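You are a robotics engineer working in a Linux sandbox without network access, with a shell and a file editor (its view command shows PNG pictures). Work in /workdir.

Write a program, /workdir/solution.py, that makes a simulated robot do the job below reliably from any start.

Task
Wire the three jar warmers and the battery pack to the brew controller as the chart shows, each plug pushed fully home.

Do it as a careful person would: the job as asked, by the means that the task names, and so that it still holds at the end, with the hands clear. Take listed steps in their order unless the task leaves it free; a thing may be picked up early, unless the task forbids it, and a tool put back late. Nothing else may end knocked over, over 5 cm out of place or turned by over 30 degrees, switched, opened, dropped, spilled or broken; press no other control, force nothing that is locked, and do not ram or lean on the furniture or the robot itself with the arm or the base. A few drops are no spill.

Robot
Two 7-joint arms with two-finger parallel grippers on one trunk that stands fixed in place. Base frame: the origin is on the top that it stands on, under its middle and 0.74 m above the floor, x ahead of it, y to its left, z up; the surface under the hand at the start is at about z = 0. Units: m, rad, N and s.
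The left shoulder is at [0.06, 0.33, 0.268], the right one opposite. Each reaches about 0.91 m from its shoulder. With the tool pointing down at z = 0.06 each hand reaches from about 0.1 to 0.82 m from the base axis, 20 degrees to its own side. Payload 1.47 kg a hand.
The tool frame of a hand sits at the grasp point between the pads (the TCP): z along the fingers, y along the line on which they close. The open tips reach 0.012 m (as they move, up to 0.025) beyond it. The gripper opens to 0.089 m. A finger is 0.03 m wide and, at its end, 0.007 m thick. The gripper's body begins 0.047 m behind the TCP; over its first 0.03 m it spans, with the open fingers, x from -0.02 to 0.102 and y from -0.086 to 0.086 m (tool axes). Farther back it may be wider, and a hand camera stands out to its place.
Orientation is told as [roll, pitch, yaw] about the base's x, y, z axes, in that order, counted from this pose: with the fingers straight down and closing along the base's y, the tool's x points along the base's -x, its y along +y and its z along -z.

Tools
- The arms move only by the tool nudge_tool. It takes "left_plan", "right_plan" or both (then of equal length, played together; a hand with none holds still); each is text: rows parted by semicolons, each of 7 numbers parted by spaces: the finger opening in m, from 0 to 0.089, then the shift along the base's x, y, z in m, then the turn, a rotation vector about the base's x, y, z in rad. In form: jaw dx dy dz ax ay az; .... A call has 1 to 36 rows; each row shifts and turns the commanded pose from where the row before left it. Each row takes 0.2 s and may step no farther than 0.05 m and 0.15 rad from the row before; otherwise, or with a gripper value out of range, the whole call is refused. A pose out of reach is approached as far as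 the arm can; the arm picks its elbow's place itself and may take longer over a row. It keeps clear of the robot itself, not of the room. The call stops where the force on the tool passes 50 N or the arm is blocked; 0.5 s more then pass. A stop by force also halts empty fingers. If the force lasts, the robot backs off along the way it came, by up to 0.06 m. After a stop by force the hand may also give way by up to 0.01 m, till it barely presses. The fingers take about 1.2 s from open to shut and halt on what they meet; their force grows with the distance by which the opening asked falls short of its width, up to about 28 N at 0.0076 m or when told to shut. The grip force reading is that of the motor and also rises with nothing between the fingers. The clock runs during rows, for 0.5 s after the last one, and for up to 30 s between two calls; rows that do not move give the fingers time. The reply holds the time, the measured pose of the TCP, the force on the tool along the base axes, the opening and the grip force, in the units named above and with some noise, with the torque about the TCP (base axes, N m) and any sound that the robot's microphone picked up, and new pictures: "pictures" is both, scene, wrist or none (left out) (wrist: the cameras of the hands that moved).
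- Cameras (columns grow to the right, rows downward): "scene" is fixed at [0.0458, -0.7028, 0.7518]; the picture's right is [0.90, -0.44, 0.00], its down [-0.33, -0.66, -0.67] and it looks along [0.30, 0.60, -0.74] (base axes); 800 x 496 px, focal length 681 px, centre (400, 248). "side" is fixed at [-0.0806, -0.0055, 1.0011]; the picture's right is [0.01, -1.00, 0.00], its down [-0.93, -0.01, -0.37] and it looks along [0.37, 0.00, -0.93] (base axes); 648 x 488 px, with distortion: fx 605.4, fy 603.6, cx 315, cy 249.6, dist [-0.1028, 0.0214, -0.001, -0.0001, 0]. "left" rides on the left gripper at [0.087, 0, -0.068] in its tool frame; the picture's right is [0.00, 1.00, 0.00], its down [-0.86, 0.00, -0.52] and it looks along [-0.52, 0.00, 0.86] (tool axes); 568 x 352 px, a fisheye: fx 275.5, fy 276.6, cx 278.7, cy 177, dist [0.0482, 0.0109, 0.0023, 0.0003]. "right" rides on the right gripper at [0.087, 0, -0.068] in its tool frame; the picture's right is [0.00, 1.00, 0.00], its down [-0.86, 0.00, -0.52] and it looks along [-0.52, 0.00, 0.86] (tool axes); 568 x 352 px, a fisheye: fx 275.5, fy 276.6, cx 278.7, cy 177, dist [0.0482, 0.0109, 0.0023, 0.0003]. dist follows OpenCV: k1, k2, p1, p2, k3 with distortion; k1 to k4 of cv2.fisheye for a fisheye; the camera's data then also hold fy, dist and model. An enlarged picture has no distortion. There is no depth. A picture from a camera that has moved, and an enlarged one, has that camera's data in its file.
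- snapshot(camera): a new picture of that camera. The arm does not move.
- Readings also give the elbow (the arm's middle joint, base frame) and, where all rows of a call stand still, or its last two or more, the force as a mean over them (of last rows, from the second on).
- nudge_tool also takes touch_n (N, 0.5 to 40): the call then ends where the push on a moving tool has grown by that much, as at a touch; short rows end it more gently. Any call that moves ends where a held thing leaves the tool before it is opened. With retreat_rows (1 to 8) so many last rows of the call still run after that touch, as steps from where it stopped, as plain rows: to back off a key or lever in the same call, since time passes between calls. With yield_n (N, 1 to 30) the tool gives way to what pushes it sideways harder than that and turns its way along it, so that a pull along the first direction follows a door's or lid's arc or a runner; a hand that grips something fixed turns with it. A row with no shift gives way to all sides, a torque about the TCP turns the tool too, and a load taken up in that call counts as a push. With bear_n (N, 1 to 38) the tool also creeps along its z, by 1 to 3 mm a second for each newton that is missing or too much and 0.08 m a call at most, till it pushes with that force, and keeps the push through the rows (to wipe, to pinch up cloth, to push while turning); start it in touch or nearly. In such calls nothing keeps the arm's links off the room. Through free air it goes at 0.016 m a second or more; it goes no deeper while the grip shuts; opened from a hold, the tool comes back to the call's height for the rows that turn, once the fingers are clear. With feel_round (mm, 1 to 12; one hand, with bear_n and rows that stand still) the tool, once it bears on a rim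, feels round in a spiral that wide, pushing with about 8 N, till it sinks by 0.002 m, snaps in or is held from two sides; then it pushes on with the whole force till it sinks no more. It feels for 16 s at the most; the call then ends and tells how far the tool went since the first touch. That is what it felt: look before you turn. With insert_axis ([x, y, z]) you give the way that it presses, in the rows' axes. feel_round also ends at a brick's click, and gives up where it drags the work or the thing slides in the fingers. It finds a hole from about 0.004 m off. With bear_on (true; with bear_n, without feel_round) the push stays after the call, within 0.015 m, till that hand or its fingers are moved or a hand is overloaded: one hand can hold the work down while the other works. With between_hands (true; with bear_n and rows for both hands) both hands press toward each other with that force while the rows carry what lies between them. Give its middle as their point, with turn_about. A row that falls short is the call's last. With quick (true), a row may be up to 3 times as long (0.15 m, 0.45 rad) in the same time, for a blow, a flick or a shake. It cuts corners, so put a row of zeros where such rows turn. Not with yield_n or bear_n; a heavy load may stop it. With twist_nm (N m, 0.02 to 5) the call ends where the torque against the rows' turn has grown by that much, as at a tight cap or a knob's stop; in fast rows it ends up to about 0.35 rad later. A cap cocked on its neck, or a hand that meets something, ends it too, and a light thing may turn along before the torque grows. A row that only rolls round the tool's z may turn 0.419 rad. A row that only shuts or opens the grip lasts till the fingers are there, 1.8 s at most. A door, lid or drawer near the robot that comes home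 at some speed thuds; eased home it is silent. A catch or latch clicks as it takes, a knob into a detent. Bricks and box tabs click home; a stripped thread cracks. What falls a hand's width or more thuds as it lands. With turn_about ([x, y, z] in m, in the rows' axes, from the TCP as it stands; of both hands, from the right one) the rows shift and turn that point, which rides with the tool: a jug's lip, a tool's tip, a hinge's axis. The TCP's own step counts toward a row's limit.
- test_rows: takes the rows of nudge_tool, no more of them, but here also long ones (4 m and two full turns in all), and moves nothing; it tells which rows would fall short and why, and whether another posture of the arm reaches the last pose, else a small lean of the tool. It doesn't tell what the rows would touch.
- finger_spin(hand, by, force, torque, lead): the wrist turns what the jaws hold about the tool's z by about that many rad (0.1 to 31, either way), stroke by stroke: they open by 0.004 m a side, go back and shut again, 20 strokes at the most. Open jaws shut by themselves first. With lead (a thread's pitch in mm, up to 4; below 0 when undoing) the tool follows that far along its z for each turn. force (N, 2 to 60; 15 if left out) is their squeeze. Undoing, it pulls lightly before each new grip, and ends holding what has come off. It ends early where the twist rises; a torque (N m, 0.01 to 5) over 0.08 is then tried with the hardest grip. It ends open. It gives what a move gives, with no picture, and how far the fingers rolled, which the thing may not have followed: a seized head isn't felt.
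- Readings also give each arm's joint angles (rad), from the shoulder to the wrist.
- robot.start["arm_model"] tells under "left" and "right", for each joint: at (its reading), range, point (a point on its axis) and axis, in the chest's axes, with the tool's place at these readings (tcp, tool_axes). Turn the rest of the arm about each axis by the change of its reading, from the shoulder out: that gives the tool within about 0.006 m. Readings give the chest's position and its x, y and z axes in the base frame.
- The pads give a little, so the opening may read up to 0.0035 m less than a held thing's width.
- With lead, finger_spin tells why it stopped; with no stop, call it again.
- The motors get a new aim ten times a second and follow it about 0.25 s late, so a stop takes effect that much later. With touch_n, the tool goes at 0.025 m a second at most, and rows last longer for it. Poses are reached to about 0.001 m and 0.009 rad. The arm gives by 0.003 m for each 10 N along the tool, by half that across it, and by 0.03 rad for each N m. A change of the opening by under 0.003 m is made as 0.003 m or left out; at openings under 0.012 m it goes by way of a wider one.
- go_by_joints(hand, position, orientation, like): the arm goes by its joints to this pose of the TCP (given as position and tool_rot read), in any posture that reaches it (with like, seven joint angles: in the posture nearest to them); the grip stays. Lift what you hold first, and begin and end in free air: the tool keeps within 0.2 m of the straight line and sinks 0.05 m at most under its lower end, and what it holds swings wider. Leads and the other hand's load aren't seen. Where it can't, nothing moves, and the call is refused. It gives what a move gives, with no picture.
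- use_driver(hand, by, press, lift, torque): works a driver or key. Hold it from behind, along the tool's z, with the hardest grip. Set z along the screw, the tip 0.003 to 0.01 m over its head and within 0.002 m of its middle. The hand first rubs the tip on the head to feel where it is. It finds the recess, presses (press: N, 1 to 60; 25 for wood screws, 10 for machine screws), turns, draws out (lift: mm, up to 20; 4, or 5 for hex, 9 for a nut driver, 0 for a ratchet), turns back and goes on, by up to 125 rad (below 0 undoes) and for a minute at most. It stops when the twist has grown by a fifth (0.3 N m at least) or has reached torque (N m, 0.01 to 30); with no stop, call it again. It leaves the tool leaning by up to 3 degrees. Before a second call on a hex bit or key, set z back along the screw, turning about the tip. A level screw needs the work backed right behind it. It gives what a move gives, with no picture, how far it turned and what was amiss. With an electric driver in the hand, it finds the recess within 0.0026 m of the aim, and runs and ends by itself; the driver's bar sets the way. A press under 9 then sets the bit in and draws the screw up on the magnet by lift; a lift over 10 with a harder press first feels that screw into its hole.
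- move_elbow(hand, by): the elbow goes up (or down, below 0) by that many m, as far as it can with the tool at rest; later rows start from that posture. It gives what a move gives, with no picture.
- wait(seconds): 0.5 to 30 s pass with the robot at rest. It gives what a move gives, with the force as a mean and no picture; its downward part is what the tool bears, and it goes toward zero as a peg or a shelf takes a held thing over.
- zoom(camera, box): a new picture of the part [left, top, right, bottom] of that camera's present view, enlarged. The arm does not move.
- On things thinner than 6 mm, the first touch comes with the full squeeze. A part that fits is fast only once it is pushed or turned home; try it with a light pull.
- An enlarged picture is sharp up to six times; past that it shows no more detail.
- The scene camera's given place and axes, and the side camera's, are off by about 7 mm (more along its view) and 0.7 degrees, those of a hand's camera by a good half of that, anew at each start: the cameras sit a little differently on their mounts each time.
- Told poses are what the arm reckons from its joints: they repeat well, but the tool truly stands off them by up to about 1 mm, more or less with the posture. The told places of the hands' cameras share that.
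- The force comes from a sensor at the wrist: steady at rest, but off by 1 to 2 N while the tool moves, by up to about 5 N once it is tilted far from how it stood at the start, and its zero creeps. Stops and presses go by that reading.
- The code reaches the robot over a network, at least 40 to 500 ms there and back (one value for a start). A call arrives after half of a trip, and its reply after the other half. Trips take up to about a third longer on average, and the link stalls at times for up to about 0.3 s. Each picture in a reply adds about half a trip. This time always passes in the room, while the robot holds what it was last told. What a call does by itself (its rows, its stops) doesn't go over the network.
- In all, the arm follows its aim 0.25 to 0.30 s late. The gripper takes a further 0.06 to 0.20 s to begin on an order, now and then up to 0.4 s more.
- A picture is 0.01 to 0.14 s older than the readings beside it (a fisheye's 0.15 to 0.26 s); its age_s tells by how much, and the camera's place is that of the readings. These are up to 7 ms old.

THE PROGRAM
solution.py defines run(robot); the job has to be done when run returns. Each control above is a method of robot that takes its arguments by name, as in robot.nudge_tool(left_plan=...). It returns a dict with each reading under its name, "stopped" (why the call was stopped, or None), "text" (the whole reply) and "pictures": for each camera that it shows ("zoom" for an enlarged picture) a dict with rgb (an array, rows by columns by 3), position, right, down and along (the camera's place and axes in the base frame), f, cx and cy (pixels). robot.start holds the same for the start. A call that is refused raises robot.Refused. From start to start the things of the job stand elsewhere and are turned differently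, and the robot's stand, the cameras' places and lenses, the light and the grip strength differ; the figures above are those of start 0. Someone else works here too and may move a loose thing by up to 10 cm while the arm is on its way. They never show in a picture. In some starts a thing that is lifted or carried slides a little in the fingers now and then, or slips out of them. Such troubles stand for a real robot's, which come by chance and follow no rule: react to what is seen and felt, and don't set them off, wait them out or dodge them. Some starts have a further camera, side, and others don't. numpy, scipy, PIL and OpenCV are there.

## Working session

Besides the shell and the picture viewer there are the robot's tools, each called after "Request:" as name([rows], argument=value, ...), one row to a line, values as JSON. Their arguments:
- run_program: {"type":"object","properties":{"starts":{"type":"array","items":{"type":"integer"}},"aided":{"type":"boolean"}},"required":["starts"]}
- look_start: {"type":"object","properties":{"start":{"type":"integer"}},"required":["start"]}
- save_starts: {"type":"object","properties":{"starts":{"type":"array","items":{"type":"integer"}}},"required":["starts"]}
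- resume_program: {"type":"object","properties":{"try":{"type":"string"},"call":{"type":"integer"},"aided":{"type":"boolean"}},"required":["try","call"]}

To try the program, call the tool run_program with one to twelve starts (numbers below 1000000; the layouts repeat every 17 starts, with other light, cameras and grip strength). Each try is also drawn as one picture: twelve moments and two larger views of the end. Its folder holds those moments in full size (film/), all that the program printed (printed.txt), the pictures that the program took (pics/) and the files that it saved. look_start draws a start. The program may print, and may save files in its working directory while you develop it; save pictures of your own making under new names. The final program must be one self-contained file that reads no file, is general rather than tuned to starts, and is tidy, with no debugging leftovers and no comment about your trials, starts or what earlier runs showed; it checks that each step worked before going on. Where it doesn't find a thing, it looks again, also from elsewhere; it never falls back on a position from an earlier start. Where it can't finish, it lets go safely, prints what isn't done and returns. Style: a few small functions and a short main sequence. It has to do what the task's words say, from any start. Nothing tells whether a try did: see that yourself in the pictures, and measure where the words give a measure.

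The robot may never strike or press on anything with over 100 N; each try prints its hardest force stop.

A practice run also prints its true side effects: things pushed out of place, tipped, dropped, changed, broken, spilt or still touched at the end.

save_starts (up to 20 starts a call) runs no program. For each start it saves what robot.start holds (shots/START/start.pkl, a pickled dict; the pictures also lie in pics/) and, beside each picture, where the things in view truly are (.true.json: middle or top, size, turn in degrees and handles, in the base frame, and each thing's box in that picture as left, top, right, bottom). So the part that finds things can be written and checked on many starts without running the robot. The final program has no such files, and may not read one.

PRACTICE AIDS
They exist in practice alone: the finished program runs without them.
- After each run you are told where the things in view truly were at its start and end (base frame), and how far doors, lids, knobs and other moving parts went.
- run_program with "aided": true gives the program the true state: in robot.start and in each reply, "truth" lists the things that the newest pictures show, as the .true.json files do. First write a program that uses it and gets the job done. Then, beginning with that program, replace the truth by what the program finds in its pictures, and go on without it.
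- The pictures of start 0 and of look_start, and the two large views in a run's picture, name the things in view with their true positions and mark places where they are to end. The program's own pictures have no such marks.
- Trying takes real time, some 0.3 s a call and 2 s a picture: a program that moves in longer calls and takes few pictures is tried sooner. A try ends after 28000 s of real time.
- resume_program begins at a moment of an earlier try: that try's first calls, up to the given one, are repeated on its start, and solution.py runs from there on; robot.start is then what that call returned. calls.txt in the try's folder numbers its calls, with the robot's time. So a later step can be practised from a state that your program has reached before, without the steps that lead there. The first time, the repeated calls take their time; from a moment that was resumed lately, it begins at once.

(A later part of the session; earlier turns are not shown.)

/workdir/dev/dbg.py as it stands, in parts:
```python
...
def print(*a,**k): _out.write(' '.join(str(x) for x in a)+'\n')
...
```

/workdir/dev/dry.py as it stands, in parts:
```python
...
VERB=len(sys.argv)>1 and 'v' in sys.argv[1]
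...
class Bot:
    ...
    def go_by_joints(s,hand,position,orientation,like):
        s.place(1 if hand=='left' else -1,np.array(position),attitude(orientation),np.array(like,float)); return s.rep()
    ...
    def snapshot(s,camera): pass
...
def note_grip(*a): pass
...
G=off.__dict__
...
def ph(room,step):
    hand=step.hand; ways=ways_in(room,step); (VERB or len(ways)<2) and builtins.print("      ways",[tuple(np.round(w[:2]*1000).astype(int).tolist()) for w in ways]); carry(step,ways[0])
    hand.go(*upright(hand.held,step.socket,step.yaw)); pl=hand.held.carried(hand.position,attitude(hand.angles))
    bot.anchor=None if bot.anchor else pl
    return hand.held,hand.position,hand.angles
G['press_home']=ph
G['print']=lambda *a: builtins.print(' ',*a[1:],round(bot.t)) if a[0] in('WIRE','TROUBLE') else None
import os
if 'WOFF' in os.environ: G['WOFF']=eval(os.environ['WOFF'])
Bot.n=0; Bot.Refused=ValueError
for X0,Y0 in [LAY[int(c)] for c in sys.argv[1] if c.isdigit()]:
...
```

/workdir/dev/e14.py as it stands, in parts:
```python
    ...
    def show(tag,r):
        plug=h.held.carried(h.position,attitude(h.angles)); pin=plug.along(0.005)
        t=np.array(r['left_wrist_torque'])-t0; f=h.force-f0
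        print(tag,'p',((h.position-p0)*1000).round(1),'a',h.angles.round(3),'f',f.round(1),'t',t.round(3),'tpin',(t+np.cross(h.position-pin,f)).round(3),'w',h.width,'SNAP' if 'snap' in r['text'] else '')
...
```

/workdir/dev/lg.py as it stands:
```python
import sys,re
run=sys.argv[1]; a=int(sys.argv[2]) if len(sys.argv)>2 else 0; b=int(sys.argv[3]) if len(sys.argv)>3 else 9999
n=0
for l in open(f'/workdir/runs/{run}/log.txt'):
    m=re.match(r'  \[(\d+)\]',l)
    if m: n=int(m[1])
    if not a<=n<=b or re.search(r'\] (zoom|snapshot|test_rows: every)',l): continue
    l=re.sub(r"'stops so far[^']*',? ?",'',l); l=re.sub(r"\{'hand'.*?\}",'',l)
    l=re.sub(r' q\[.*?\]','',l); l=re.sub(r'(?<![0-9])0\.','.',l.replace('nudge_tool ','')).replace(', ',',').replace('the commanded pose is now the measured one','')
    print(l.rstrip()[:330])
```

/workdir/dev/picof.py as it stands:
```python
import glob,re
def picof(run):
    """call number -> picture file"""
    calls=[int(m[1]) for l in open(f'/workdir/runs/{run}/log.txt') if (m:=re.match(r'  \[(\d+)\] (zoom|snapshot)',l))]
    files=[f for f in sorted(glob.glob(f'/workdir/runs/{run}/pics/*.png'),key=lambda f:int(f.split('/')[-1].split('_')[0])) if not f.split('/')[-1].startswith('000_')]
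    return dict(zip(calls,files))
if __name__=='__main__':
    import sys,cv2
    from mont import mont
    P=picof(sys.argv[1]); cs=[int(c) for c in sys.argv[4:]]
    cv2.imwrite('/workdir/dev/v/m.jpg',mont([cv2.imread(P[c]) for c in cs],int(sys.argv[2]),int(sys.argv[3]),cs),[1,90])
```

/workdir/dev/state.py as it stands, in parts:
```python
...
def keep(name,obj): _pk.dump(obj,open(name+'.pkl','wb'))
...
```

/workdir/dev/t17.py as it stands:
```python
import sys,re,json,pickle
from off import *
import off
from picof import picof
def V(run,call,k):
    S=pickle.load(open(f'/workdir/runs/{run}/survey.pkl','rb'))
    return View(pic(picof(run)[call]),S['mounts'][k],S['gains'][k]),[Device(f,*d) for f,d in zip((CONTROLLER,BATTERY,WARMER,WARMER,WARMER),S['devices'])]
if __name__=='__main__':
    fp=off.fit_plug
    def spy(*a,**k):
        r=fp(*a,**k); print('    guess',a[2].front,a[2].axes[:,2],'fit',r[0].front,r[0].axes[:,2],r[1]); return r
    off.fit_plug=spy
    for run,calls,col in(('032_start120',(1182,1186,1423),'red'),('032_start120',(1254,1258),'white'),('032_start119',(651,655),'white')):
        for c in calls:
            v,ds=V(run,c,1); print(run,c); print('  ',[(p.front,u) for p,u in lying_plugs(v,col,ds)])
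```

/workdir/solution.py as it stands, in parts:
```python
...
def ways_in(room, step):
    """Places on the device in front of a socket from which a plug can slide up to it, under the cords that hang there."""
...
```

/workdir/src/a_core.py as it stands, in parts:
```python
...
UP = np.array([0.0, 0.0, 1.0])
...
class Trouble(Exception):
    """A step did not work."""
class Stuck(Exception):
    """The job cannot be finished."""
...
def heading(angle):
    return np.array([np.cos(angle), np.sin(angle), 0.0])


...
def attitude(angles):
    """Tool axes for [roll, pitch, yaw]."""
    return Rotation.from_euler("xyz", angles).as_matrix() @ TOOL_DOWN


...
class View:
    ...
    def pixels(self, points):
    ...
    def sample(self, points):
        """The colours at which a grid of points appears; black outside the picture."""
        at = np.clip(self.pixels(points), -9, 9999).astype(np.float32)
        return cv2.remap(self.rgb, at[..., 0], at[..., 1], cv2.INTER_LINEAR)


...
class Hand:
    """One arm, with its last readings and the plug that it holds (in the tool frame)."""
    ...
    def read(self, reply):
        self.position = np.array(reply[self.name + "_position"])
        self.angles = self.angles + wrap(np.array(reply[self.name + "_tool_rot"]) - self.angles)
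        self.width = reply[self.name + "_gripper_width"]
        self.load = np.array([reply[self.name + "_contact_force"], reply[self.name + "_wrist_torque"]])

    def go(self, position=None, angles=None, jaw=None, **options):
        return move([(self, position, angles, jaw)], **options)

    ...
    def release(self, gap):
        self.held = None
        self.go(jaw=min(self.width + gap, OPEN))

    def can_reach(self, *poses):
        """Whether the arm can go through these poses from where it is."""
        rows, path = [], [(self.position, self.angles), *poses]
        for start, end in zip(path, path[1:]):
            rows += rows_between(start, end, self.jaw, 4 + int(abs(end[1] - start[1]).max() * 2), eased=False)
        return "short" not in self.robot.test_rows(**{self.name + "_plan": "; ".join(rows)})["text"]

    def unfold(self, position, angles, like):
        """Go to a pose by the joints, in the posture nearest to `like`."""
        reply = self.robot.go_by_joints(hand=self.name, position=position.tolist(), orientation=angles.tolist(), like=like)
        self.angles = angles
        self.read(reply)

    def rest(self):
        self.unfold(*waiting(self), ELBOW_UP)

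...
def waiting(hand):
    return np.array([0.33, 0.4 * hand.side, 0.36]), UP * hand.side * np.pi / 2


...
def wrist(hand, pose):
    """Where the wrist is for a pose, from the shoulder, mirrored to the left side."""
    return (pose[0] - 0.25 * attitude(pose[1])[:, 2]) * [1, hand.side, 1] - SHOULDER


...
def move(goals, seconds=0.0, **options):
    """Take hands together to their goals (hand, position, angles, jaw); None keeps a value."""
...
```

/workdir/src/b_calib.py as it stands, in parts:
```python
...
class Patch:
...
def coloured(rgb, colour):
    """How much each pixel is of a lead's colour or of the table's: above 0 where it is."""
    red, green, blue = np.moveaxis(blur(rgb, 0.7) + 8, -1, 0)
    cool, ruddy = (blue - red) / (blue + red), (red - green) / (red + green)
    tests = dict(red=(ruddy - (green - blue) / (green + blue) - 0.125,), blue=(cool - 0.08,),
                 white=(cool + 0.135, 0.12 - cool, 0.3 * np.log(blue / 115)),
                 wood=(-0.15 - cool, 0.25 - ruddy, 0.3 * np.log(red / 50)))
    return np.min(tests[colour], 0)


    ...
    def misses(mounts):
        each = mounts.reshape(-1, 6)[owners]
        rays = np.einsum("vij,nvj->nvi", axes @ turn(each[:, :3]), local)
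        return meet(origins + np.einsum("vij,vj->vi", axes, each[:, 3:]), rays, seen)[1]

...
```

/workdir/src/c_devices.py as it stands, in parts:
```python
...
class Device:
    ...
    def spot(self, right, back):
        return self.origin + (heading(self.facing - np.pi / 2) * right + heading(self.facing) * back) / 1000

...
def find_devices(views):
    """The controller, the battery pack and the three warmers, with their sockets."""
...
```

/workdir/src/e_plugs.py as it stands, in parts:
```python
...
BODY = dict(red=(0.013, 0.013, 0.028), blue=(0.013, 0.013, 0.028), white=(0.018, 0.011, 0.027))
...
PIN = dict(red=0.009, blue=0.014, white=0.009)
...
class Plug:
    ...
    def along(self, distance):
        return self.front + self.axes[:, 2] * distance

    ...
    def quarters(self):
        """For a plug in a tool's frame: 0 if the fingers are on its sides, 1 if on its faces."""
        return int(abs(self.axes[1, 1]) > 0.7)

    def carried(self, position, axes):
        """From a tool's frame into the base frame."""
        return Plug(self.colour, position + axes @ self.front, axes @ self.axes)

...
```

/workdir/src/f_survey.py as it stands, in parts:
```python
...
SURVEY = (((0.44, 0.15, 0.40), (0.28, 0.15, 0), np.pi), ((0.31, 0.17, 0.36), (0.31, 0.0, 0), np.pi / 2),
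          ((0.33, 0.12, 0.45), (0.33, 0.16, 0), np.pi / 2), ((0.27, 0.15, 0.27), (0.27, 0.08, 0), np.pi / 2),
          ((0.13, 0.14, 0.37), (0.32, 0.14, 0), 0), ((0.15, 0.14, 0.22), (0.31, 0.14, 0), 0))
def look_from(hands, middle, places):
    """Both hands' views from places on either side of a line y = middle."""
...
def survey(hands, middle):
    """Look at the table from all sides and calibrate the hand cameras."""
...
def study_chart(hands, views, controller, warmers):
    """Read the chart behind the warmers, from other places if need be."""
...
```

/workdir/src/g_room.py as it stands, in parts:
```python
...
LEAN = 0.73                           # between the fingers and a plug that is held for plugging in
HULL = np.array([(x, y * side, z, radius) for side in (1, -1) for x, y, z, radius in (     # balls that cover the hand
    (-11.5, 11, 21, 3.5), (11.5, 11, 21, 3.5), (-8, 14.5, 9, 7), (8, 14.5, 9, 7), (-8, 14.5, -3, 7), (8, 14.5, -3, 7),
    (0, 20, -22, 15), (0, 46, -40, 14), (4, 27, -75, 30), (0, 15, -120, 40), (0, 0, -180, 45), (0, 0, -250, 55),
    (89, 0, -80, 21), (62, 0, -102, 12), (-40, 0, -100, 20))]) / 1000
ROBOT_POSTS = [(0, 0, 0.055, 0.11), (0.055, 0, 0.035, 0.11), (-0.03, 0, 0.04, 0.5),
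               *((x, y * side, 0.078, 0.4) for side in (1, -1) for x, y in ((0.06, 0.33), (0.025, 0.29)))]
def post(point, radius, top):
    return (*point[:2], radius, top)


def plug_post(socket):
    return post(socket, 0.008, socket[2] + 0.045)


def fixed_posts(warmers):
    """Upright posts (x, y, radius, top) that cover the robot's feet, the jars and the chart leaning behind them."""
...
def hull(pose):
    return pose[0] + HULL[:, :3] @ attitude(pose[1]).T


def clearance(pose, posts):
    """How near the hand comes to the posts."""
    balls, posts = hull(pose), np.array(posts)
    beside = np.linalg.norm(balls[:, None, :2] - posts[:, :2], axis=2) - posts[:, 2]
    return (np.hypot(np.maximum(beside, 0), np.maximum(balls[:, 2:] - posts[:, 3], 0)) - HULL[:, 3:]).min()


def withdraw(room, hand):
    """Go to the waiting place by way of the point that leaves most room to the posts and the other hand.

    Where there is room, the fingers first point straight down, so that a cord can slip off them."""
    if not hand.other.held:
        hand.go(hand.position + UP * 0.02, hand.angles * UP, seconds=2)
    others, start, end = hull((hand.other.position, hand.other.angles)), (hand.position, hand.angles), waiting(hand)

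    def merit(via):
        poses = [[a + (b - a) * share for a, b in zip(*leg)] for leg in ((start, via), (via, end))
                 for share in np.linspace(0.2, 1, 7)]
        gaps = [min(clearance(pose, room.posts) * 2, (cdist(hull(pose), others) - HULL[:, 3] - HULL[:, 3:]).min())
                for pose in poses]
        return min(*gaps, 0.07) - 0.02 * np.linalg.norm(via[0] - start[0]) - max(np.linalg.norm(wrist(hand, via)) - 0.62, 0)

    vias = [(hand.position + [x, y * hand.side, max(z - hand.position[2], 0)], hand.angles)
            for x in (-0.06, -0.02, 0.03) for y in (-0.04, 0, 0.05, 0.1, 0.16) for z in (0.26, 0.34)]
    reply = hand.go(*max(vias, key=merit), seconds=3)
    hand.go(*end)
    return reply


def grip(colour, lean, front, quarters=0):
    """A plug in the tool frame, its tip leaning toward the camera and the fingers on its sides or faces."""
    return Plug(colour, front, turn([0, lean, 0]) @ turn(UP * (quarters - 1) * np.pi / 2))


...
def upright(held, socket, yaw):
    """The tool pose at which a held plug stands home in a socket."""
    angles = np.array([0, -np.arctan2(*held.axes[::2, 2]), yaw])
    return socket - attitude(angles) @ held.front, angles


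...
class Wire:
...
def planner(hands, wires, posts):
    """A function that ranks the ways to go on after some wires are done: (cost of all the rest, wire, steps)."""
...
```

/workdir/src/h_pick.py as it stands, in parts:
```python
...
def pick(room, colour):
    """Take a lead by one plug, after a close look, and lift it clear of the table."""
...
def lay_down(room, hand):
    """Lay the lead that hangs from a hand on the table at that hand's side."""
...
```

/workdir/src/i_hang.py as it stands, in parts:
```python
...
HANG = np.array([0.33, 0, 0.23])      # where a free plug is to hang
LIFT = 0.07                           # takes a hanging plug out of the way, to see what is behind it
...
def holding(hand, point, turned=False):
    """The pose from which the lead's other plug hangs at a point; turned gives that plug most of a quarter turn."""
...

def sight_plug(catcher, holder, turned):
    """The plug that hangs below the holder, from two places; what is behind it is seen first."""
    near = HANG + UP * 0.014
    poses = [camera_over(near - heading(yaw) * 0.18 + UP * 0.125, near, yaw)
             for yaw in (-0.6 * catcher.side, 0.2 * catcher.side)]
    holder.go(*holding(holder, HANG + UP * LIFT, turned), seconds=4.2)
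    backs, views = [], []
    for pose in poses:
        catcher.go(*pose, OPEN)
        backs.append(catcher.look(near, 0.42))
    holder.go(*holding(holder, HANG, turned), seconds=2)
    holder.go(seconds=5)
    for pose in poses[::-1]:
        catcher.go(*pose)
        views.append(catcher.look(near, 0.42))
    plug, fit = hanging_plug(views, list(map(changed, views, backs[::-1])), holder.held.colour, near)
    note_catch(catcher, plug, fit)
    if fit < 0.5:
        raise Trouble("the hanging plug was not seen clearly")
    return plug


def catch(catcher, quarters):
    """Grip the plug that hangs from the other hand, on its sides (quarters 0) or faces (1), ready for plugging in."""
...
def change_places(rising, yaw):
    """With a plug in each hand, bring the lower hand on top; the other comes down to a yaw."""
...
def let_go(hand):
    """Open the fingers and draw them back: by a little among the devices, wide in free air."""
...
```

```bash
cd /workdir && for s in 24 36; do grep -B3 -A2 'slipped' runs/024_start$s/log.txt | sed -e 's/ q\[[^]]*\]//g' | cut -c1-330; echo; done; grep -B22 'left the tool' runs/018_start36/log.txt | grep -o '\] t=[0-9.]*\| R p.*' | cut -c1-120 | head; python dev/lg.py 018_start36 125 160 | grep 'GRIP\|R p' | cut -c1-200
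```

```text
  [1099] t=2660.7 nudge_tool R p[0.3293, -0.4007, 0.3606] r[-0.005, 0.0, -1.578] f[-0.4, 0.4, 0.2] w0.0883/0.1  
  [1100] t=2661.8 go_by_joints R p[0.3298, -0.4002, 0.3596] r[-0.005, 0.0, -1.567] f[-0.4, 0.4, 0.2] w0.0883/0.2 {'hand': 'right', 'position': [0.33, -0.4, 0.36], 'orientation': [-0.0, -0.0, -1.5707963267948966], 'like': [0.1, -0.7, 0, 2.3, 0, 1.55, -1.45]} 
  [1101] t=2666.8 nudge_tool L p[0.3829, -0.0165, 0.6468] r[0.004, 0.525, 2.85] f[0.1, -0.6, -0.8] w0.0125/28.1  
TROUBLE a plug slipped out of the left hand 1101
  [1102] snapshot scene
TROUBLE2 the lead has to be taken up anew 1102

  [813] t=1940.4 nudge_tool L p[0.3032, -0.2019, 0.0643] r[-0.044, -0.761, 0.023] f[-0.2, -0.5, 33.3] w0.0192/27.7  
  pushed [-0.0019  0.0008  0.001 ] [ 0.5 -0.3 31.2] False
  [814] t=1942.4 nudge_tool L p[0.3034, -0.2014, 0.0653] r[-0.002, -0.731, -0.002] f[-0.6, -0.2, 2.3] w0.012/28.3 {'touch_n': 40} 
TROUBLE a plug slipped out of the left hand 814
  [815] snapshot scene
TROUBLE2 the lead has to be taken up anew 815

] t=378.8
] t=380.0
] t=381.2
] t=382.6
] t=383.8
] t=385.1
] t=386.3
] t=387.6
] t=389.1
] t=390.9
  [128] t=295.7 R p[.2586,.0147,.3422] r[.003,-.419,-.201] f[.1,.1,.5] w.0888/.0
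  [130] t=299.6 R p[.2701,-.0412,.3428] r[.007,-.419,.593] f[-.1,.1,.4] w.0888/.0
  [132] t=304.4 R p[.2872,.0139,.266] r[-.072,-.553,-.248] f[.1,-.1,.7] w.0448/.0
  [133] t=306.5 R p[.3256,.0042,.2656] r[-.07,-.553,-.248] f[.5,.5,.6] w.0448/.1
  [134] t=308.3 R p[.3254,.0042,.2651] r[-.072,-.553,-.246] f[.1,.1,.8] w.0131/27.7
GRIP caught right blue call 135 width .0131 truth ([-16.3,-162.1,-200.7],(-20.0,1))
  [137] t=318.6 L p[.3292,.1149,.2999] r[-.003,.002,.005] f[-.4,-.1,.2] w.0131/27.7 R p[.3302,-.1146,.3004] r[.004,-.003,-.005] f[.4,.1,.0] w.0131/27.7
  [139] t=325.9 L p[.319,-.0001,.2899] r[-.005,-.579,.009] f[.1,.3,1.1] w.0131/27.7 R p[.3697,-.1302,.4] r[-.002,1.042,-1.576] f[-.2,.3,-.3] w.0131/27.6
  [140] t=328.7 R p[.3302,.0434,.5531] r[-.002,1.042,-1.574] f[.2,.0,-.5] w.0131/28.2
  [143] t=338.1 R p[.3299,.043,.6331] r[-.004,1.042,-1.576] f[.2,.1,-.4] w.0131/27.5
  [148] t=348.1 R p[.3299,.0431,.5628] r[-.002,1.042,-1.576] f[.0,.1,-.2] w.0131/27.9
GRIP caught left blue call 157 width .0128 truth ([-42.0,-190.9,-217.1],(-20.0,1))
  [158] t=371.2 L p[.4024,-.1226,.2401] r[.0,-.58,.002] f[.1,.0,1.2] w.0131/28.0 R p[.4643,-.1195,.4648] r[-.002,1.042,-1.576] f[.1,.2,.0] w.0131/27.3
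  [159] t=375.1 L p[.4021,-.1232,.0771] r[.0,-.581,.002] f[-.2,-.1,1.6] w.0128/27.9 R p[.4645,-.1197,.3014] r[-.004,1.042,-1.576] f[-.1,.1,.0] w.0131/28.0
```

```bash
cd /workdir/dev && cat > t21.py <<'E'
from t17 import *
ims=[]
for r in (116,117,118,119,121,123,125,126,127):
    run=f'032_start{r}'; P=picof(run); cs=sorted(P)[-4:]
    row=[]
    for d,key in((0,('white',0)),(1,('white',0))):
        for i,c in enumerate(cs):
            v,ds=V(run,c,i%2); s=ds[d].sockets[key]
            size,o=0.07,130
            cc=v.pixels(s+UP*.015); h=size/2*v.focal[0]/np.linalg.norm(s-v.origin); kk=o/2/h
            im=cv2.warpAffine(np.clip(v.rgb,0,255).astype(np.uint8),np.array([[kk,0,o/2-kk*cc[0]],[0,kk,o/2-kk*cc[1]]]),(o,o))
            for z in(0,.027): cv2.circle(im,tuple(np.int32((v.pixels(s+UP*z)-cc)*kk+o/2).tolist()),1,(0,255,0),-1)
            ims.append(im)
show(ims,16)
E
python t21.py
```

```text
(no output)
```

View /workdir/dev/v/m.jpg

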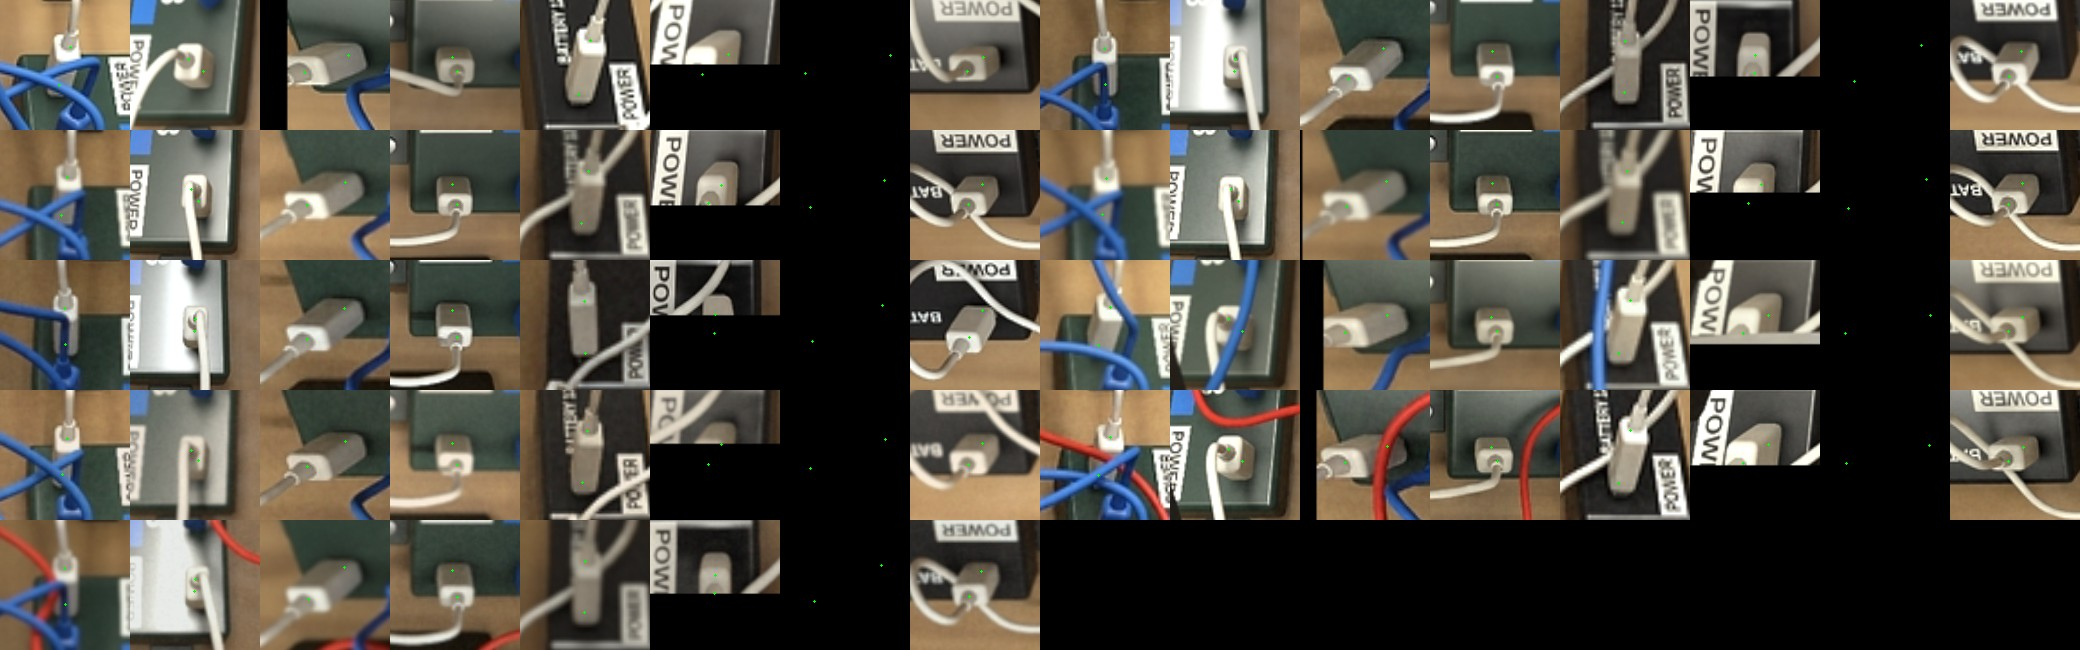

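```bash
cd /workdir/dev && cat > t22.py <<'E'
from t17 import *
for r in (116,117,118,119,120,121,123,124,125,126,127):
    run=f'032_start{r}'; P=picof(run); A=sorted(P); line=''
    for cs in (A[-4:],[A[2],A[3],A[8],A[9]]):
        vs=[V(run,c,i%2) for i,c in enumerate(cs)]; ds=vs[0][1]
        for d in (0,1):
            s=ds[d].sockets['white',0]; pts=s+np.outer(np.linspace(0.006,0.02,10),UP)[None]
            line+=str([int(np.percentile(v.sample(pts)[...,0],25)) for v,_ in vs]).ljust(22)
        line+='| '
    print(r,line)
E
python t22.py
```

```text
116 [75, 197, 137, 125]   [169, 0, 0, 149]      | [58, 131, 0, 60]      [44, 0, 0, 81]        | 
117 [20, 126, 111, 103]   [140, 153, 0, 113]    | [52, 199, 50, 56]     [34, 7, 0, 42]        | 
118 [72, 93, 137, 92]     [126, 147, 0, 116]    | [67, 137, 56, 63]     [39, 92, 0, 55]       | 
119 [72, 107, 131, 104]   [138, 0, 0, 143]      | [58, 132, 55, 54]     [35, 106, 0, 45]      | 
120 [54, 179, 124, 111]   [137, 126, 0, 120]    | [55, 199, 53, 59]     [36, 8, 0, 47]        | 
121 [20, 126, 118, 100]   [140, 0, 0, 133]      | [52, 250, 52, 57]     [35, 0, 0, 41]        | 
123 [151, 63, 141, 158]   [179, 154, 0, 185]    | [69, 98, 61, 70]      [40, 100, 0, 83]      | 
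124 [82, 113, 124, 119]   [133, 186, 0, 194]    | [67, 148, 60, 58]     [41, 99, 0, 51]       | 
125 [63, 118, 107, 140]   [133, 0, 0, 177]      | [91, 102, 69, 59]     [28, 227, 0, 54]      | 
126 [101, 143, 116, 141]  [173, 141, 0, 184]    | [57, 84, 41, 61]      [33, 81, 0, 67]       | 
127 [37, 137, 122, 101]   [136, 148, 0, 109]    | [53, 216, 53, 54]     [34, 11, 0, 42]       | 
```

```bash
cd /workdir
cat > src/j_plug.py <<'E'


# ---------------------------------------------------------------- plugging in

GIVE = 0.0002                         # how far the hand is moved to shed a newton of load


def tip(hand):
    """Where the tip of a held plug is."""
    return hand.held.carried(hand.position, attitude(hand.angles)).along(PIN[hand.held.colour])


def tip_at(hand, point, angles):
    """The pose that puts the tip of a held plug at a point."""
    return point - attitude(angles) @ hand.held.along(PIN[hand.held.colour]), angles


def over_socket(step, height):
    position, angles = upright(step.hand.held, step.socket, step.yaw)
    return position + UP * height, angles


def routes(room, step):
    """Ways for the tip of a plug over the device to its socket, as offsets from it, as far as the hand has room.

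    The first slides up under the cords that hang there; the others drag a cord that lies there off to one side."""
    position, angles = over_socket(step, PIN[step.hand.held.colour])
    posts = [post for post in room.posts if np.linalg.norm(post[:2] - step.socket[:2]) > 0.001]

    def free(offset):
        shifts = np.outer(np.linspace(0, 1, 9), room.devices[0].spot(*offset) - room.devices[0].origin)
        gaps = np.array([clearance((position + shift, angles), posts) for shift in shifts])
        return shifts[np.cumprod(gaps >= min(gaps[0], 0.001)).sum() - 1]

    front = max(np.array([(0, -27), (13, -20), (-13, -20)]), key=lambda offset: np.linalg.norm(free(offset)))
    start, over = free(front), UP * 0.016
    sweeps = [[start, start + over, free(-0.3 * end) + over, free(-0.3 * end), free(end)]
              for end in np.array([(0, -42), (-38, -12), (38, -12)]) if np.linalg.norm(free(end)) > 0.015]
    return [[start, free(-0.3 * front)], *sweeps]


def carry(step, shift):
    """Bring a plug down beside its socket; if the other hand holds the other end, it keeps the cord above."""
    hand, holder, swing = step.hand, step.hand.other, min(abs(step.yaw), 0.5)
    position, angles = over_socket(step, PIN[hand.held.colour] + 0.012)
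    if holder.held:
        above = step.socket + [0.05, (0.04 + 0.02 * swing) * holder.side, -0.05 - 0.015 * swing]
        for height in (0.155, 0):
            move([(hand, position + shift + UP * height, angles, None), (holder, *holding(holder, above + UP * height), None)],
                 seconds=3)
    else:
        hand.go(position + shift + UP * 0.085, angles, seconds=4)
        hand.go(position + shift, angles, seconds=2)


def touch_down(hand, point, angles):
    """Lower the tip of a held plug slowly toward a point, until it meets something."""
    return hand.go(*tip_at(hand, point, angles), seconds=(tip(hand) - point)[2] / 0.006, touch_n=7)


def find_hole(hand, hole, route, angles, reach):
    """Follow a route just above the device to a socket and feel for that; returns whether the plug snapped in."""
    for offset in (*route, 0):
        hand.go(*tip_at(hand, hole + offset + UP * 0.0027, angles), seconds=0.8, touch_n=15)
    reply = touch_down(hand, hole - UP * (PIN[hand.held.colour] + 0.002), angles)
    print('  touched', tip(hand) - HOME[0])
    if tip(hand)[2] > hole[2] - 0.0025:
        reply = hand.go(seconds=1, bear_n=12, feel_round=reach, insert_axis=[0, 0, -1])
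        print('  felt', tip(hand) - HOME[0], hand.angles, bool(reply["stopped"]))
        if "snap" not in reply["text"]:
            reply = hand.go(*tip_at(hand, tip(hand), angles), seconds=1, touch_n=25)
    return "snap" in reply["text"]


def push(hand, zero, snapped, limit):
    """Push a plug down in short steps, giving way to side loads and to its slant, and ease off again.

    Returns whether it has snapped in, and how far it went."""
    start = tip(hand)[2]
    for _ in range(18):
        force, torque = hand.load - zero
        slant = (torque - np.cross(tip(hand) - hand.position, force)) @ attitude(hand.angles)[:, 1]
        print('  pushed', tip(hand) - HOME[0], force, slant, hand.angles[1], snapped)
        swing = np.clip(0.2 * (slant - np.clip(slant, -0.07, 0.07)), -0.025, 0.025)
        swing *= not snapped and abs(hand.angles[1] + swing + LEAN) < 0.17
        missing = (22 if snapped else limit) - force[2]
        if missing < 0 and abs(swing) < 0.008:
            break
        shift = force * [GIVE, GIVE, 0] - UP * min(0.0008 * (missing > 0) + missing * GIVE, 0.0025)
        snapped |= "snap" in hand.go(*tip_at(hand, tip(hand) + shift, hand.angles + [0, swing, 0]), seconds=0.4)["text"]
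    travel = start - tip(hand)[2]
    for _ in range(2):
        hand.go(hand.position + ((hand.load - zero)[0] - 3 * UP) * GIVE, touch_n=40)
    print('  eased', tip(hand) - HOME[0], (hand.load - zero)[0], travel * 1000)
    return snapped, travel


HOME = [0]


def stays_home(step):
    """Whether a plug stays down when it is let go. With a cord caught under it, it springs up and can be pushed anew."""
    hand, held, height = step.hand, step.hand.held, over_socket(step, 0.001)[0][2]
    for _ in range(3):
        hand.release(0.006)
        hand.go(np.append(hand.position[:2], height))
        hand.grip(held)
        if push(hand, hand.load, True, 22)[1] < 0.0008:
            return True
    return False


def press_home(room, step):
    """Bring a held plug to its socket, feel it in and push it home; after a miss it comes in another way."""
    hand, pin, ways = step.hand, PIN[step.hand.held.colour], routes(room, step)
    hole, beside, angles = step.socket.copy(), step.socket + ways[0][0], over_socket(step, 0)[1]
    HOME[0] = step.socket
    carry(step, ways[0][0])
    for attempt in range(6):
        hand.go(*tip_at(hand, np.append(beside[:2], tip(hand)[2]), angles), seconds=1)
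        note_grip(hand, 'hover', beside)
        zero = hand.load
        touch_down(hand, beside - UP * 0.009, angles)
        hole[2] = tip(hand)[2]
        print('  level', tip(hand) - HOME[0])
        if hole[2] < beside[2] - 0.005:                       # the plug sits too deep in the fingers
            break
        snapped = find_hole(hand, hole, ways[attempt % len(ways)], angles, min(6 + 2 * attempt, 12))
        depth = hole[2] - tip(hand)[2]
        if depth > pin - 0.0005 and not snapped:              # the pin has gone over the back edge
            hole -= heading(room.devices[0].facing) * 0.008
        elif depth > 0.0015:
            home = push(hand, zero, snapped, 30 if attempt < 2 else 37)[0] and stays_home(step)
            note_grip(hand, 'pressed' if home else 'jammed', step.socket)
            if home:
                return hand.held, hand.position, hand.angles
            hole, angles[1] = tip(hand), hand.angles[1]
        hand.go(hand.position + UP * (pin + 0.015), seconds=2, touch_n=40)
    move([(each, each.position + UP * 0.12, None, None) for each in room.hands if each.held], touch_n=10)
    hand.held = None
    raise Trouble("a plug would not go home")


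def unplug(hand, held, position, angles):
    """Take a plug out again, in the grip in which it went in."""
    hand.go(position + UP * 0.22, angles, BODY[held.colour][held.quarters()] + 0.01)
    hand.go(position + UP * 0.05, angles, seconds=2)
    hand.go(position, angles, seconds=2, touch_n=10)
    hand.grip(held)
    hand.go(position + UP * 0.04, angles, seconds=3, touch_n=40)


# ---------------------------------------------------------------- one lead

def ready(hand):
    """Whether a hand holds its plug in the grip for plugging in."""
    return hand.held.axes[2, 2] > np.cos(LEAN) - 0.01


def get_ready(steps):
    """Give each hand a plug in the grip for plugging in, with the first one below.

    Changing places twists the cord, so the plug that comes down is let go and caught anew; only a hand that
    has to be turned right round keeps it, since it cannot pass under the other one."""
    first = steps[0]
    while True:
        lower, upper = sorted(steps, key=lambda step: step.hand.position[2] if step.hand.held else 0)
        if not lower.hand.held:
            hoist(upper.hand)
            catch(lower.hand, lower.quarters)
        elif not ready(lower.hand):
            let_go(lower.hand)
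        elif ready(upper.hand) and lower is first and abs(lower.hand.angles[2] - first.yaw) < 2:
            return
        elif ready(upper.hand) and upper is first and abs(first.yaw) > 2:
            change_places(lower.hand, first.yaw)
        else:
            change_places(lower.hand, 0)
            let_go(upper.hand)


def get_clear(room):
    """Take the empty hands to their waiting places, and a held plug up from the devices."""
    for hand in sorted(room.hands, key=lambda hand: (bool(hand.held), -hand.position[2])):
        if not hand.held and np.linalg.norm(hand.position - waiting(hand)[0]) > 0.01:
            let_go(hand)
            withdraw(room, hand)
        elif hand.held and hand.position[2] < 0.11:
            hand.go(hand.position + UP * 0.05, seconds=2)


def empty_hands(room):
    """Lay down what the hands hold and take them to their waiting places."""
    lower, upper = sorted(room.hands, key=lambda hand: hand.position[2])
    if upper.held:
        lower.held = None
    get_clear(room)
    for hand in room.hands:
        try:
            if hand.held:
                hoist(hand)
                lay_down(room, hand)
        finally:
            hand.held = None


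def connect(room, steps, seated):
    """Plug in what is not yet seated of the lead in hand. A lost second plug is regained by taking the first one out."""
    if len(seated) == 1 and not steps[1].hand.held:
        unplug(steps[0].hand, *seated[0])
        seated.clear()
    if not seated:
        get_ready(steps)
    for step in steps[len(seated):]:
        seated.append(press_home(room, step))
        room.posts.append(plug_post(step.socket))
        let_go(step.hand)
        if "pop" in withdraw(room, step.hand):
            seated.pop()
            raise Trouble("a plug was pulled out again")


def see_through(room, steps):
    """Connect the lead that a hand holds, going back a stage after each setback."""
    seated = []
    for setbacks in range(10):
        if not seated and (setbacks > 4 or not any(hand.held for hand in room.hands)):
            raise Trouble("the lead has to be taken up anew")
        try:
            if setbacks:
                get_clear(room)
            return connect(room, steps, seated)
        except Trouble as trouble:
            print('TROUBLE', trouble, room.hands[0].robot.n); room.hands[0].robot.snapshot(camera='scene')
    steps[1].hand.held = None
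    raise Stuck("a lead could not be plugged in at both ends")


def lay_wire(room, options):
    """Take up a lead and lay the wire of its colour that suits the hand that took it."""
    empty_hands(room)
    colour = min(options, key=lambda option: option[0] + 3 * room.misses[option[1].colour])[1].colour
    room.misses[colour] += 1
    picker = pick(room, colour)
    room.misses[colour] = 0
    _, wire, steps = min((option for option in options if option[1].colour == colour),
                         key=lambda option: option[0] + 2 * (option[2][0].hand is not picker))
    print('WIRE',wire.name,[(s.hand.name,round(np.degrees(s.yaw)),s.quarters) for s in steps],'picker',picker.name,'call',picker.robot.n)
    see_through(room, steps)
    return wire


class Room:
    """The hands, the devices, the posts that the hands keep clear of, and what has been tried in picking leads up."""

    def __init__(self, hands, devices):
        self.hands, self.devices = hands, devices
        self.posts = fixed_posts(devices[2:])
        self.middle = devices[0].origin[1] - 0.02
        self.tried, self.misses = [], dict.fromkeys(BODY, 0)
E
cat > src/z_main.py <<'E'


# ---------------------------------------------------------------- the job

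def persist(tries, action, *arguments):
    """The result of an action, which is tried anew after each setback."""
    for _ in range(tries):
        try:
            return action(*arguments)
        except Trouble as trouble:
            print('TROUBLE2', trouble, arguments[0].hands[0].robot.n); arguments[0].hands[0].robot.snapshot(camera='scene')
    raise Stuck("one setback followed another")


def list_wires(hands, views, devices):
    """The seven wires, each with its two sockets."""
    controller, battery, *warmers = devices
    row = controller.sockets["red", 1] - controller.sockets["white", 0]
    facing = np.arctan2(-row[0], row[1])
    wires = [Wire(f"{colour} lead {n}", colour, (warmer.sockets[colour, 0], controller.sockets[colour, n]), facing)
             for colour, warmer, n in study_chart(hands, views, controller, warmers)]
    return wires + [Wire("power lead", "white", (controller.sockets["white", 0], battery.sockets["white", 0]), facing)]


def look_round(hands):
    """Find the devices and read the chart, from other places if need be."""
    for middle in (-0.07, -0.03, -0.11):
        try:
            move([(hand, np.append(hand.position[:2], 0.37), None, None) for hand in hands])
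            for hand in hands:
                hand.rest()
            views = survey(hands, middle)
            devices = find_devices(views)
            wires = list_wires(hands, views, devices)
            hands[0].rest()
            return Room(hands, devices), wires
        except Trouble as trouble:
            print(trouble)
    raise Stuck("the devices or the chart could not be made out")


def wire_up(room, wires):
    """Lay the wires in the order that leaves the hands most room; returns those that are done."""
    ranking, done = planner(room.hands, wires, list(room.posts)), frozenset()
    try:
        while len(done) < len(wires):
            done |= {persist(10, lay_wire, room, ranking(done))}
    except Stuck as reason:
        print(reason)
    return done


def standing(room, wires):
    """With the hands empty and clear: those of the wires whose plugs are both seen to stand in their sockets."""
    empty_hands(room)
    views = look_from(room.hands, room.middle, SURVEY[1:2] + SURVEY[4:5])
    for hand in room.hands:
        hand.rest()

    def seen(socket, colour):
        points = socket + np.outer(np.linspace(0.006, 0.022, 10), UP)[None]
        shares = [np.mean(coloured(view.sample(points), "pale" if colour == "white" else colour) > 0) for view in views]
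        print('SEEN', colour, socket, shares)
        return sorted(shares)[-2] > 0.5

    return [wire for wire in wires if all([seen(socket, wire.colour) for socket in wire.sockets])]


def run(robot):
    left, right = Hand(robot, "left"), Hand(robot, "right")
    left.other, right.other = right, left
    missing = ["all leads"]
    try:
        room, wires = look_round([left, right])
        keep('survey',dict(mounts=[h.mount for h in room.hands],gains=[h.gain for h in room.hands],devices=[(d.origin,d.facing,d.sockets) for d in room.devices]))
        done = wire_up(room, wires)
        missing = [wire.name for wire in wires if wire not in done] or ["the last check"]
        done = persist(3, standing, room, done)
        missing = [wire.name for wire in wires if wire not in done]
    except Stuck as reason:
        print(reason)
    print("Not done: " + ", ".join(missing) if missing else "All seven leads are plugged in.")
E
python - <<'E'
p='src/g_room.py'; s=open(p).read()
s=s.replace("(0.055, 0, 0.035, 0.11), (-0.03, 0, 0.04, 0.5),","(0.055, 0, 0.035, 0.11), (-0.01, 0, 0.03, 0.22), (-0.055, 0, 0.04, 0.5),")
a=s.index("def withdraw"); b=s.index("def grip(colour")
s=s[:a]+'''def slip_out(hand, pose):
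    """Go to a pose, backing out of any cord that holds the fingers; returns what was told on the way."""
    told = ""
    for _ in range(4):
        reply = hand.go(*pose, touch_n=8)
        if not reply["stopped"]:
            return told + reply["text"]
        told += reply["text"] + hand.go(hand.position - attitude(hand.angles)[:, 2] * 0.04, touch_n=20)["text"]
    raise Trouble("a cord holds the fingers")


def withdraw(room, hand):
    """Go to the waiting place by way of a point that leaves room to the posts and the other hand.

    The fingers point straight down if there is room, and rise with little side step, so that cords slip off them."""
    if not hand.other.held:
        hand.go(hand.position + UP * 0.02, hand.angles * UP, seconds=2)
    others, start, end = hull((hand.other.position, hand.other.angles)), (hand.position, hand.angles), waiting(hand)

    def merit(via):
        poses = [[a + (b - a) * share for a, b in zip(*leg)] for leg in ((start, via), (via, end))
                 for share in np.linspace(0.2, 1, 7)]
        gaps = [min(clearance(pose, room.posts) * 2, (cdist(hull(pose), others) - HULL[:, 3] - HULL[:, 3:]).min())
                for pose in poses]
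        return min(*gaps, 0.07) - abs(via[0] - start[0]) @ [0.01, 0.15, 0.02] - max(np.linalg.norm(wrist(hand, via)) - 0.62, 0)

    vias = [(hand.position + [x, y * hand.side, max(z - hand.position[2], 0)], hand.angles)
            for x in (-0.06, -0.02, 0.03) for y in (-0.04, 0, 0.05, 0.1, 0.16) for z in (0.26, 0.34)]
    told = slip_out(hand, max(vias, key=merit))
    if hand.can_reach(end):
        hand.go(*end)
    hand.rest()
    return told


'''+s[b:]
open(p,'w').write(s)
p='src/b_calib.py'; s=open(p).read()
s=s.replace("""0.3 * np.log(blue / 115)),
""","""0.3 * np.log(blue / 115)), pale=(red - 103,),
""")
open(p,'w').write(s)
p='src/a_core.py'; s=open(p).read()
s=s.replace('''        reply = self.robot.go_by_joints(hand=self.name, position=position.tolist(), orientation=angles.tolist(), like=like)
''','''        try:
            reply = self.robot.go_by_joints(hand=self.name, position=position.tolist(), orientation=angles.tolist(), like=like)
        except self.robot.Refused as refusal:
            raise Trouble(f"the {self.name} arm cannot unfold ({refusal})") from None
''')
open(p,'w').write(s)
p='src/i_hang.py'; s=open(p).read()
s=s.replace('''def sight_plug(''','''def hoist(hand):
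    """Lift a lead gently by one plug, if the other may lie among the devices."""
    if hand.position[2] < 0.4:
        for pose in ((np.append(hand.position[:2], 0.35), hand.angles), holding(hand, HANG + UP * LIFT)):
            if hand.go(*pose, touch_n=12)["stopped"]:
                raise Trouble("the lead has caught on something")


def sight_plug(''')
open(p,'w').write(s)
p='dev/dry.py'; s=open(p).read()
s=s.replace('''ways=ways_in(room,step); (VERB or len(ways)<2) and builtins.print("      ways",[tuple(np.round(w[:2]*1000).astype(int).tolist()) for w in ways]); carry(step,ways[0])''','''ways=routes(room,step); 'r' in sys.argv[1] and builtins.print("      ways",[[tuple(np.round(w[:2]*1000).astype(int).tolist()) for w in r[-2:]] for r in ways]); carry(step,ways[0][0])''')
s=s.replace("G['press_home']=ph","""G['press_home']=ph
_so=G['slip_out']
def so(hand,pose):
    'r' in sys.argv[1] and builtins.print('      via',np.round((pose[0]-hand.position)*1000)); return _so(hand,pose)
G['slip_out']=so""")
open(p,'w').write(s)
E
cd dev; grep -n LAY fake.py | head -3; time python dry.py r04 2>&1 | cut -c1-170
```

```text
11:LAY=[(.184,-.029),(.234,-.029),(.284,-.029),(.234,.021),(.184,-.129),(.284,-.079)]
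13:    for X0,Y0 in LAY:
LAYOUT 0.184 -0.029
  M-blue1 [('left', 0, 0), ('right', 10, 0)] picker left call 0 3
      ways [[(-27, 0), (8, 0)], [(11, 0), (-42, 0)], [(4, -11), (-12, 38)], [(4, 11), (-12, -38)]]
      via [-60.   0. 149.]
      ways [[(-27, 0), (8, 0)], [(13, 0), (-42, 0)], [(4, -11), (-6, 19)], [(4, 11), (-12, -38)]]
      via [-20.   0. 125.]
  L-blue2 [('right', 0, 0), ('left', 0, 0)] picker right call 0 146
      ways [[(-27, 0), (8, 0)], [(11, 0), (-42, 0)], [(4, -11), (-12, 38)], [(4, 11), (-12, -38)]]
      via [-60.   0. 149.]
      ways [[(-27, 0), (8, 0)], [(13, 0), (-37, 0)], [(0, 1), (-12, -38)]]
      via [-20.   0. 125.]
  L-red2 [('left', 0, 0), ('right', -20, 0)] picker left call 0 289
     change_places:110 gap (0.152, 'finger', 'wrist') cord 0.296 room 0.110 sv 0.110  T 0
      ways [[(-27, 0), (8, 0)], [(11, 0), (-42, 0)], [(4, -11), (-12, 38)]]
      via [-60.  50. 149.]
      ways [[(-27, 0), (8, 0)], [(13, 0), (-32, 0)], [(4, -11), (-12, 38)], [(4, 11), (-6, -19)]]
      via [-20.   0. 125.]
  M-red1 [('right', 0, 0), ('left', -5, 0)] picker right call 0 430
      ways [[(-27, 0), (8, 0)], [(11, 0), (-42, 0)], [(4, -11), (-12, 38)]]
      via [-60.   0. 149.]
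      ways [[(-27, 0), (8, 0)], [(13, 0), (-26, 0)], [(0, -1), (-12, 38)]]
     carry:52 gap (0.267, 'wrist', 'upper') cord 0.213 room 0.002 sv 0.101  T 150
     carry:53 gap (0.282, 'hand', 'upper') cord 0.213 room 0.002 sv 0.072  T 150
      via [-20.   0. 125.]
  R-red3 [('left', 0, 0), ('right', 15, 0)] picker left call 0 573
      ways [[(-27, 0), (8, 0)], [(11, 0), (-42, 0)], [(4, -11), (-12, 38)], [(4, 11), (-12, -38)]]
      via [-60.  50. 149.]
      ways [[(0, 0), (8, 0)]]
     carry:53 gap (0.256, 'upper', 'hand') cord 0.227 room 0.001 sv 0.069  T 37
     ph:88 gap (0.275, 'upper', 'wrist') cord 0.200 room 0.001 sv 0.073  T 37
     release:131 gap (0.275, 'upper', 'wrist') cord 0.000 room 0.001 sv 0.073  T 37
     let_go:118 gap (0.267, 'upper', 'hand') cord 0.000 room 0.001 sv 0.068  T 37
     withdraw:67 gap (0.261, 'upper', 'hand') cord 0.000 room 0.002 sv 0.068  T 37
      via [-20.   0. 125.]
  R-blue3 [('right', -10, 0), ('left', 0, 0)] picker right call 0 717
     change_places:110 gap (0.152, 'wrist', 'finger') cord 0.296 room 0.110 sv 0.110  T 0
      ways [[(-27, 0), (6, 0)], [(5, 0), (-42, 0)], [(0, 1), (-12, -38)]]
      via [-60. -50. 225.]
      ways [[(-20, 13), (6, -4)], [(11, 0), (-21, 0)]]
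      via [-60.  50. 129.]
  power [('left', 0, 0), ('right', -180, 0)] picker right call 0 860
     sight_plug:61 gap (0.264, 'wrist', 'finger') cord 0.000 room 0.209 sv 0.018  T -204
     sight_plug:66 gap (0.058, 'wrist', 'fore') cord 0.000 room 0.321 sv 0.018  T -204
     sight_plug:61 gap (0.073, 'finger', 'wrist') cord 0.000 room 0.298 sv 0.009  T -618
     sight_plug:66 gap (0.043, 'fore', 'wrist') cord 0.000 room 0.302 sv 0.009  T -618
     sight_plug:61 gap (0.073, 'wrist', 'finger') cord 0.000 room 0.298 sv 0.021  T 626
     sight_plug:66 gap (0.047, 'wrist', 'fore') cord 0.000 room 0.302 sv 0.021  T 626
      ways [[(-27, 0), (8, 0)], [(13, 0), (-42, 0)]]
     carry:49 gap (0.072, 'wrist', 'upper') cord 0.241 room 0.006 sv 0.067  T -39
     ph:88 gap (0.068, 'wrist', 'upper') cord 0.253 room 0.005 sv 0.115  T -62
     release:131 gap (0.068, 'wrist', 'upper') cord 0.253 room 0.006 sv 0.118  T -62
     let_go:118 gap (0.067, 'wrist', 'upper') cord 0.253 room 0.006 sv 0.106  T -62
      via [ 30. 100. 145.]
      ways [[(-27, 0), (8, 0)], [(13, 0), (-42, 0)], [(4, -11), (-12, 38)], [(4, 11), (-12, -38)]]
      via [ 30.   0. 123.]
LAYOUT 0.184 -0.129
  power [('left', 270, 1), ('right', -180, 0)] picker right call 0 2
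      ways [[(-27, 0), (8, 0)], [(13, 0), (-42, 0)], [(4, -11), (-12, 38)], [(4, 11), (-12, -38)]]
      via [-60.  50. 145.]
      ways [[(-27, 0), (8, 0)], [(13, 0), (-42, 0)], [(4, -11), (-12, 38)], [(4, 11), (-12, -38)]]
      via [ 30.   0. 124.]
  M-red1 [('right', -10, 0), ('left', 10, 0)] picker right call 0 173
      ways [[(-27, 0), (8, 0)], [(13, 0), (-42, 0)], [(4, -11), (-12, 38)], [(4, 11), (-12, -38)]]
      via [-60. -50. 149.]
      ways [[(-27, 0), (8, 0)], [(13, 0), (-37, 0)], [(4, -11), (-6, 19)], [(4, 11), (-12, -38)]]
      via [-20.   0. 125.]
  R-blue3 [('left', -30, 0), ('right', -45, 0)] picker left call 0 315
     change_places:110 gap (0.152, 'finger', 'wrist') cord 0.296 room 0.110 sv 0.110  T 0
      ways [[(-27, 0), (8, 0)], [(8, 0), (-32, 0)], [(1, -3), (-12, 38)]]
      via [-20. 100. 229.]
      ways [[(-27, 0), (8, 0)], [(13, 0), (-42, 0)], [(4, -11), (-12, 38)]]
      via [-20.   0. 125.]
  M-blue1 [('right', -20, 0), ('left', -5, 0)] picker right call 0 456
      ways [[(-27, 0), (8, 0)], [(9, 0), (-42, 0)], [(3, 10), (-12, -38)]]
      via [-60.   0. 229.]
      ways [[(-27, 0), (8, 0)], [(13, 0), (-42, 0)], [(4, -11), (-12, 38)], [(4, 11), (-8, -24)]]
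     carry:52 gap (0.08, 'wrist', 'upper') cord 0.199 room 0.005 sv 0.111  T 85
      via [-20.   0. 125.]
  L-blue2 [('left', -10, 0), ('right', 5, 0)] picker left call 0 600
      ways [[(-27, 0), (6, 0)], [(5, 0), (-42, 0)]]
      via [ 30. 100. 145.]
      ways [[(-27, 0), (8, 0)], [(13, 0), (-42, 0)], [(4, -11), (-12, 38)], [(4, 11), (-12, -38)]]
      via [-20.   0. 129.]
  L-red2 [('right', 0, 0), ('left', 0, 0)] picker right call 0 743
     change_places:110 gap (0.152, 'wrist', 'finger') cord 0.296 room 0.110 sv 0.110  T 0
      ways [[(-27, 0), (8, 0)], [(11, 0), (-42, 0)], [(4, -11), (-12, 38)]]
      via [-60.   0. 149.]
      ways [[(-27, 0), (8, 0)], [(13, 0), (-37, 0)], [(0, 1), (-12, -38)]]
      via [-20.   0. 125.]
  R-red3 [('left', -10, 0), ('right', -10, 0)] picker left call 0 887
      ways [[(-2, 2), (6, -4)], [(2, -7), (-12, 38)]]
     carry:49 gap (0.075, 'wrist', 'upper') cord 0.293 room 0.006 sv 0.037  T 37
     carry:49 gap (0.028, 'wrist', 'upper') cord 0.232 room 0.002 sv 0.092  T 37
     ph:88 gap (0.03, 'wrist', 'upper') cord 0.251 room 0.003 sv 0.109  T 20
     release:131 gap (0.03, 'wrist', 'upper') cord 0.251 room 0.003 sv 0.109  T 20
     let_go:118 gap (0.028, 'wrist', 'upper') cord 0.251 room 0.003 sv 0.105  T 20
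      via [ 30. 160. 149.]
      ways [[(-27, 0), (6, 0)], [(5, 0), (-42, 0)]]
      via [-20.   0. 125.]
real	0m28.594s
user	0m28.234s
sys	0m0.146s
```

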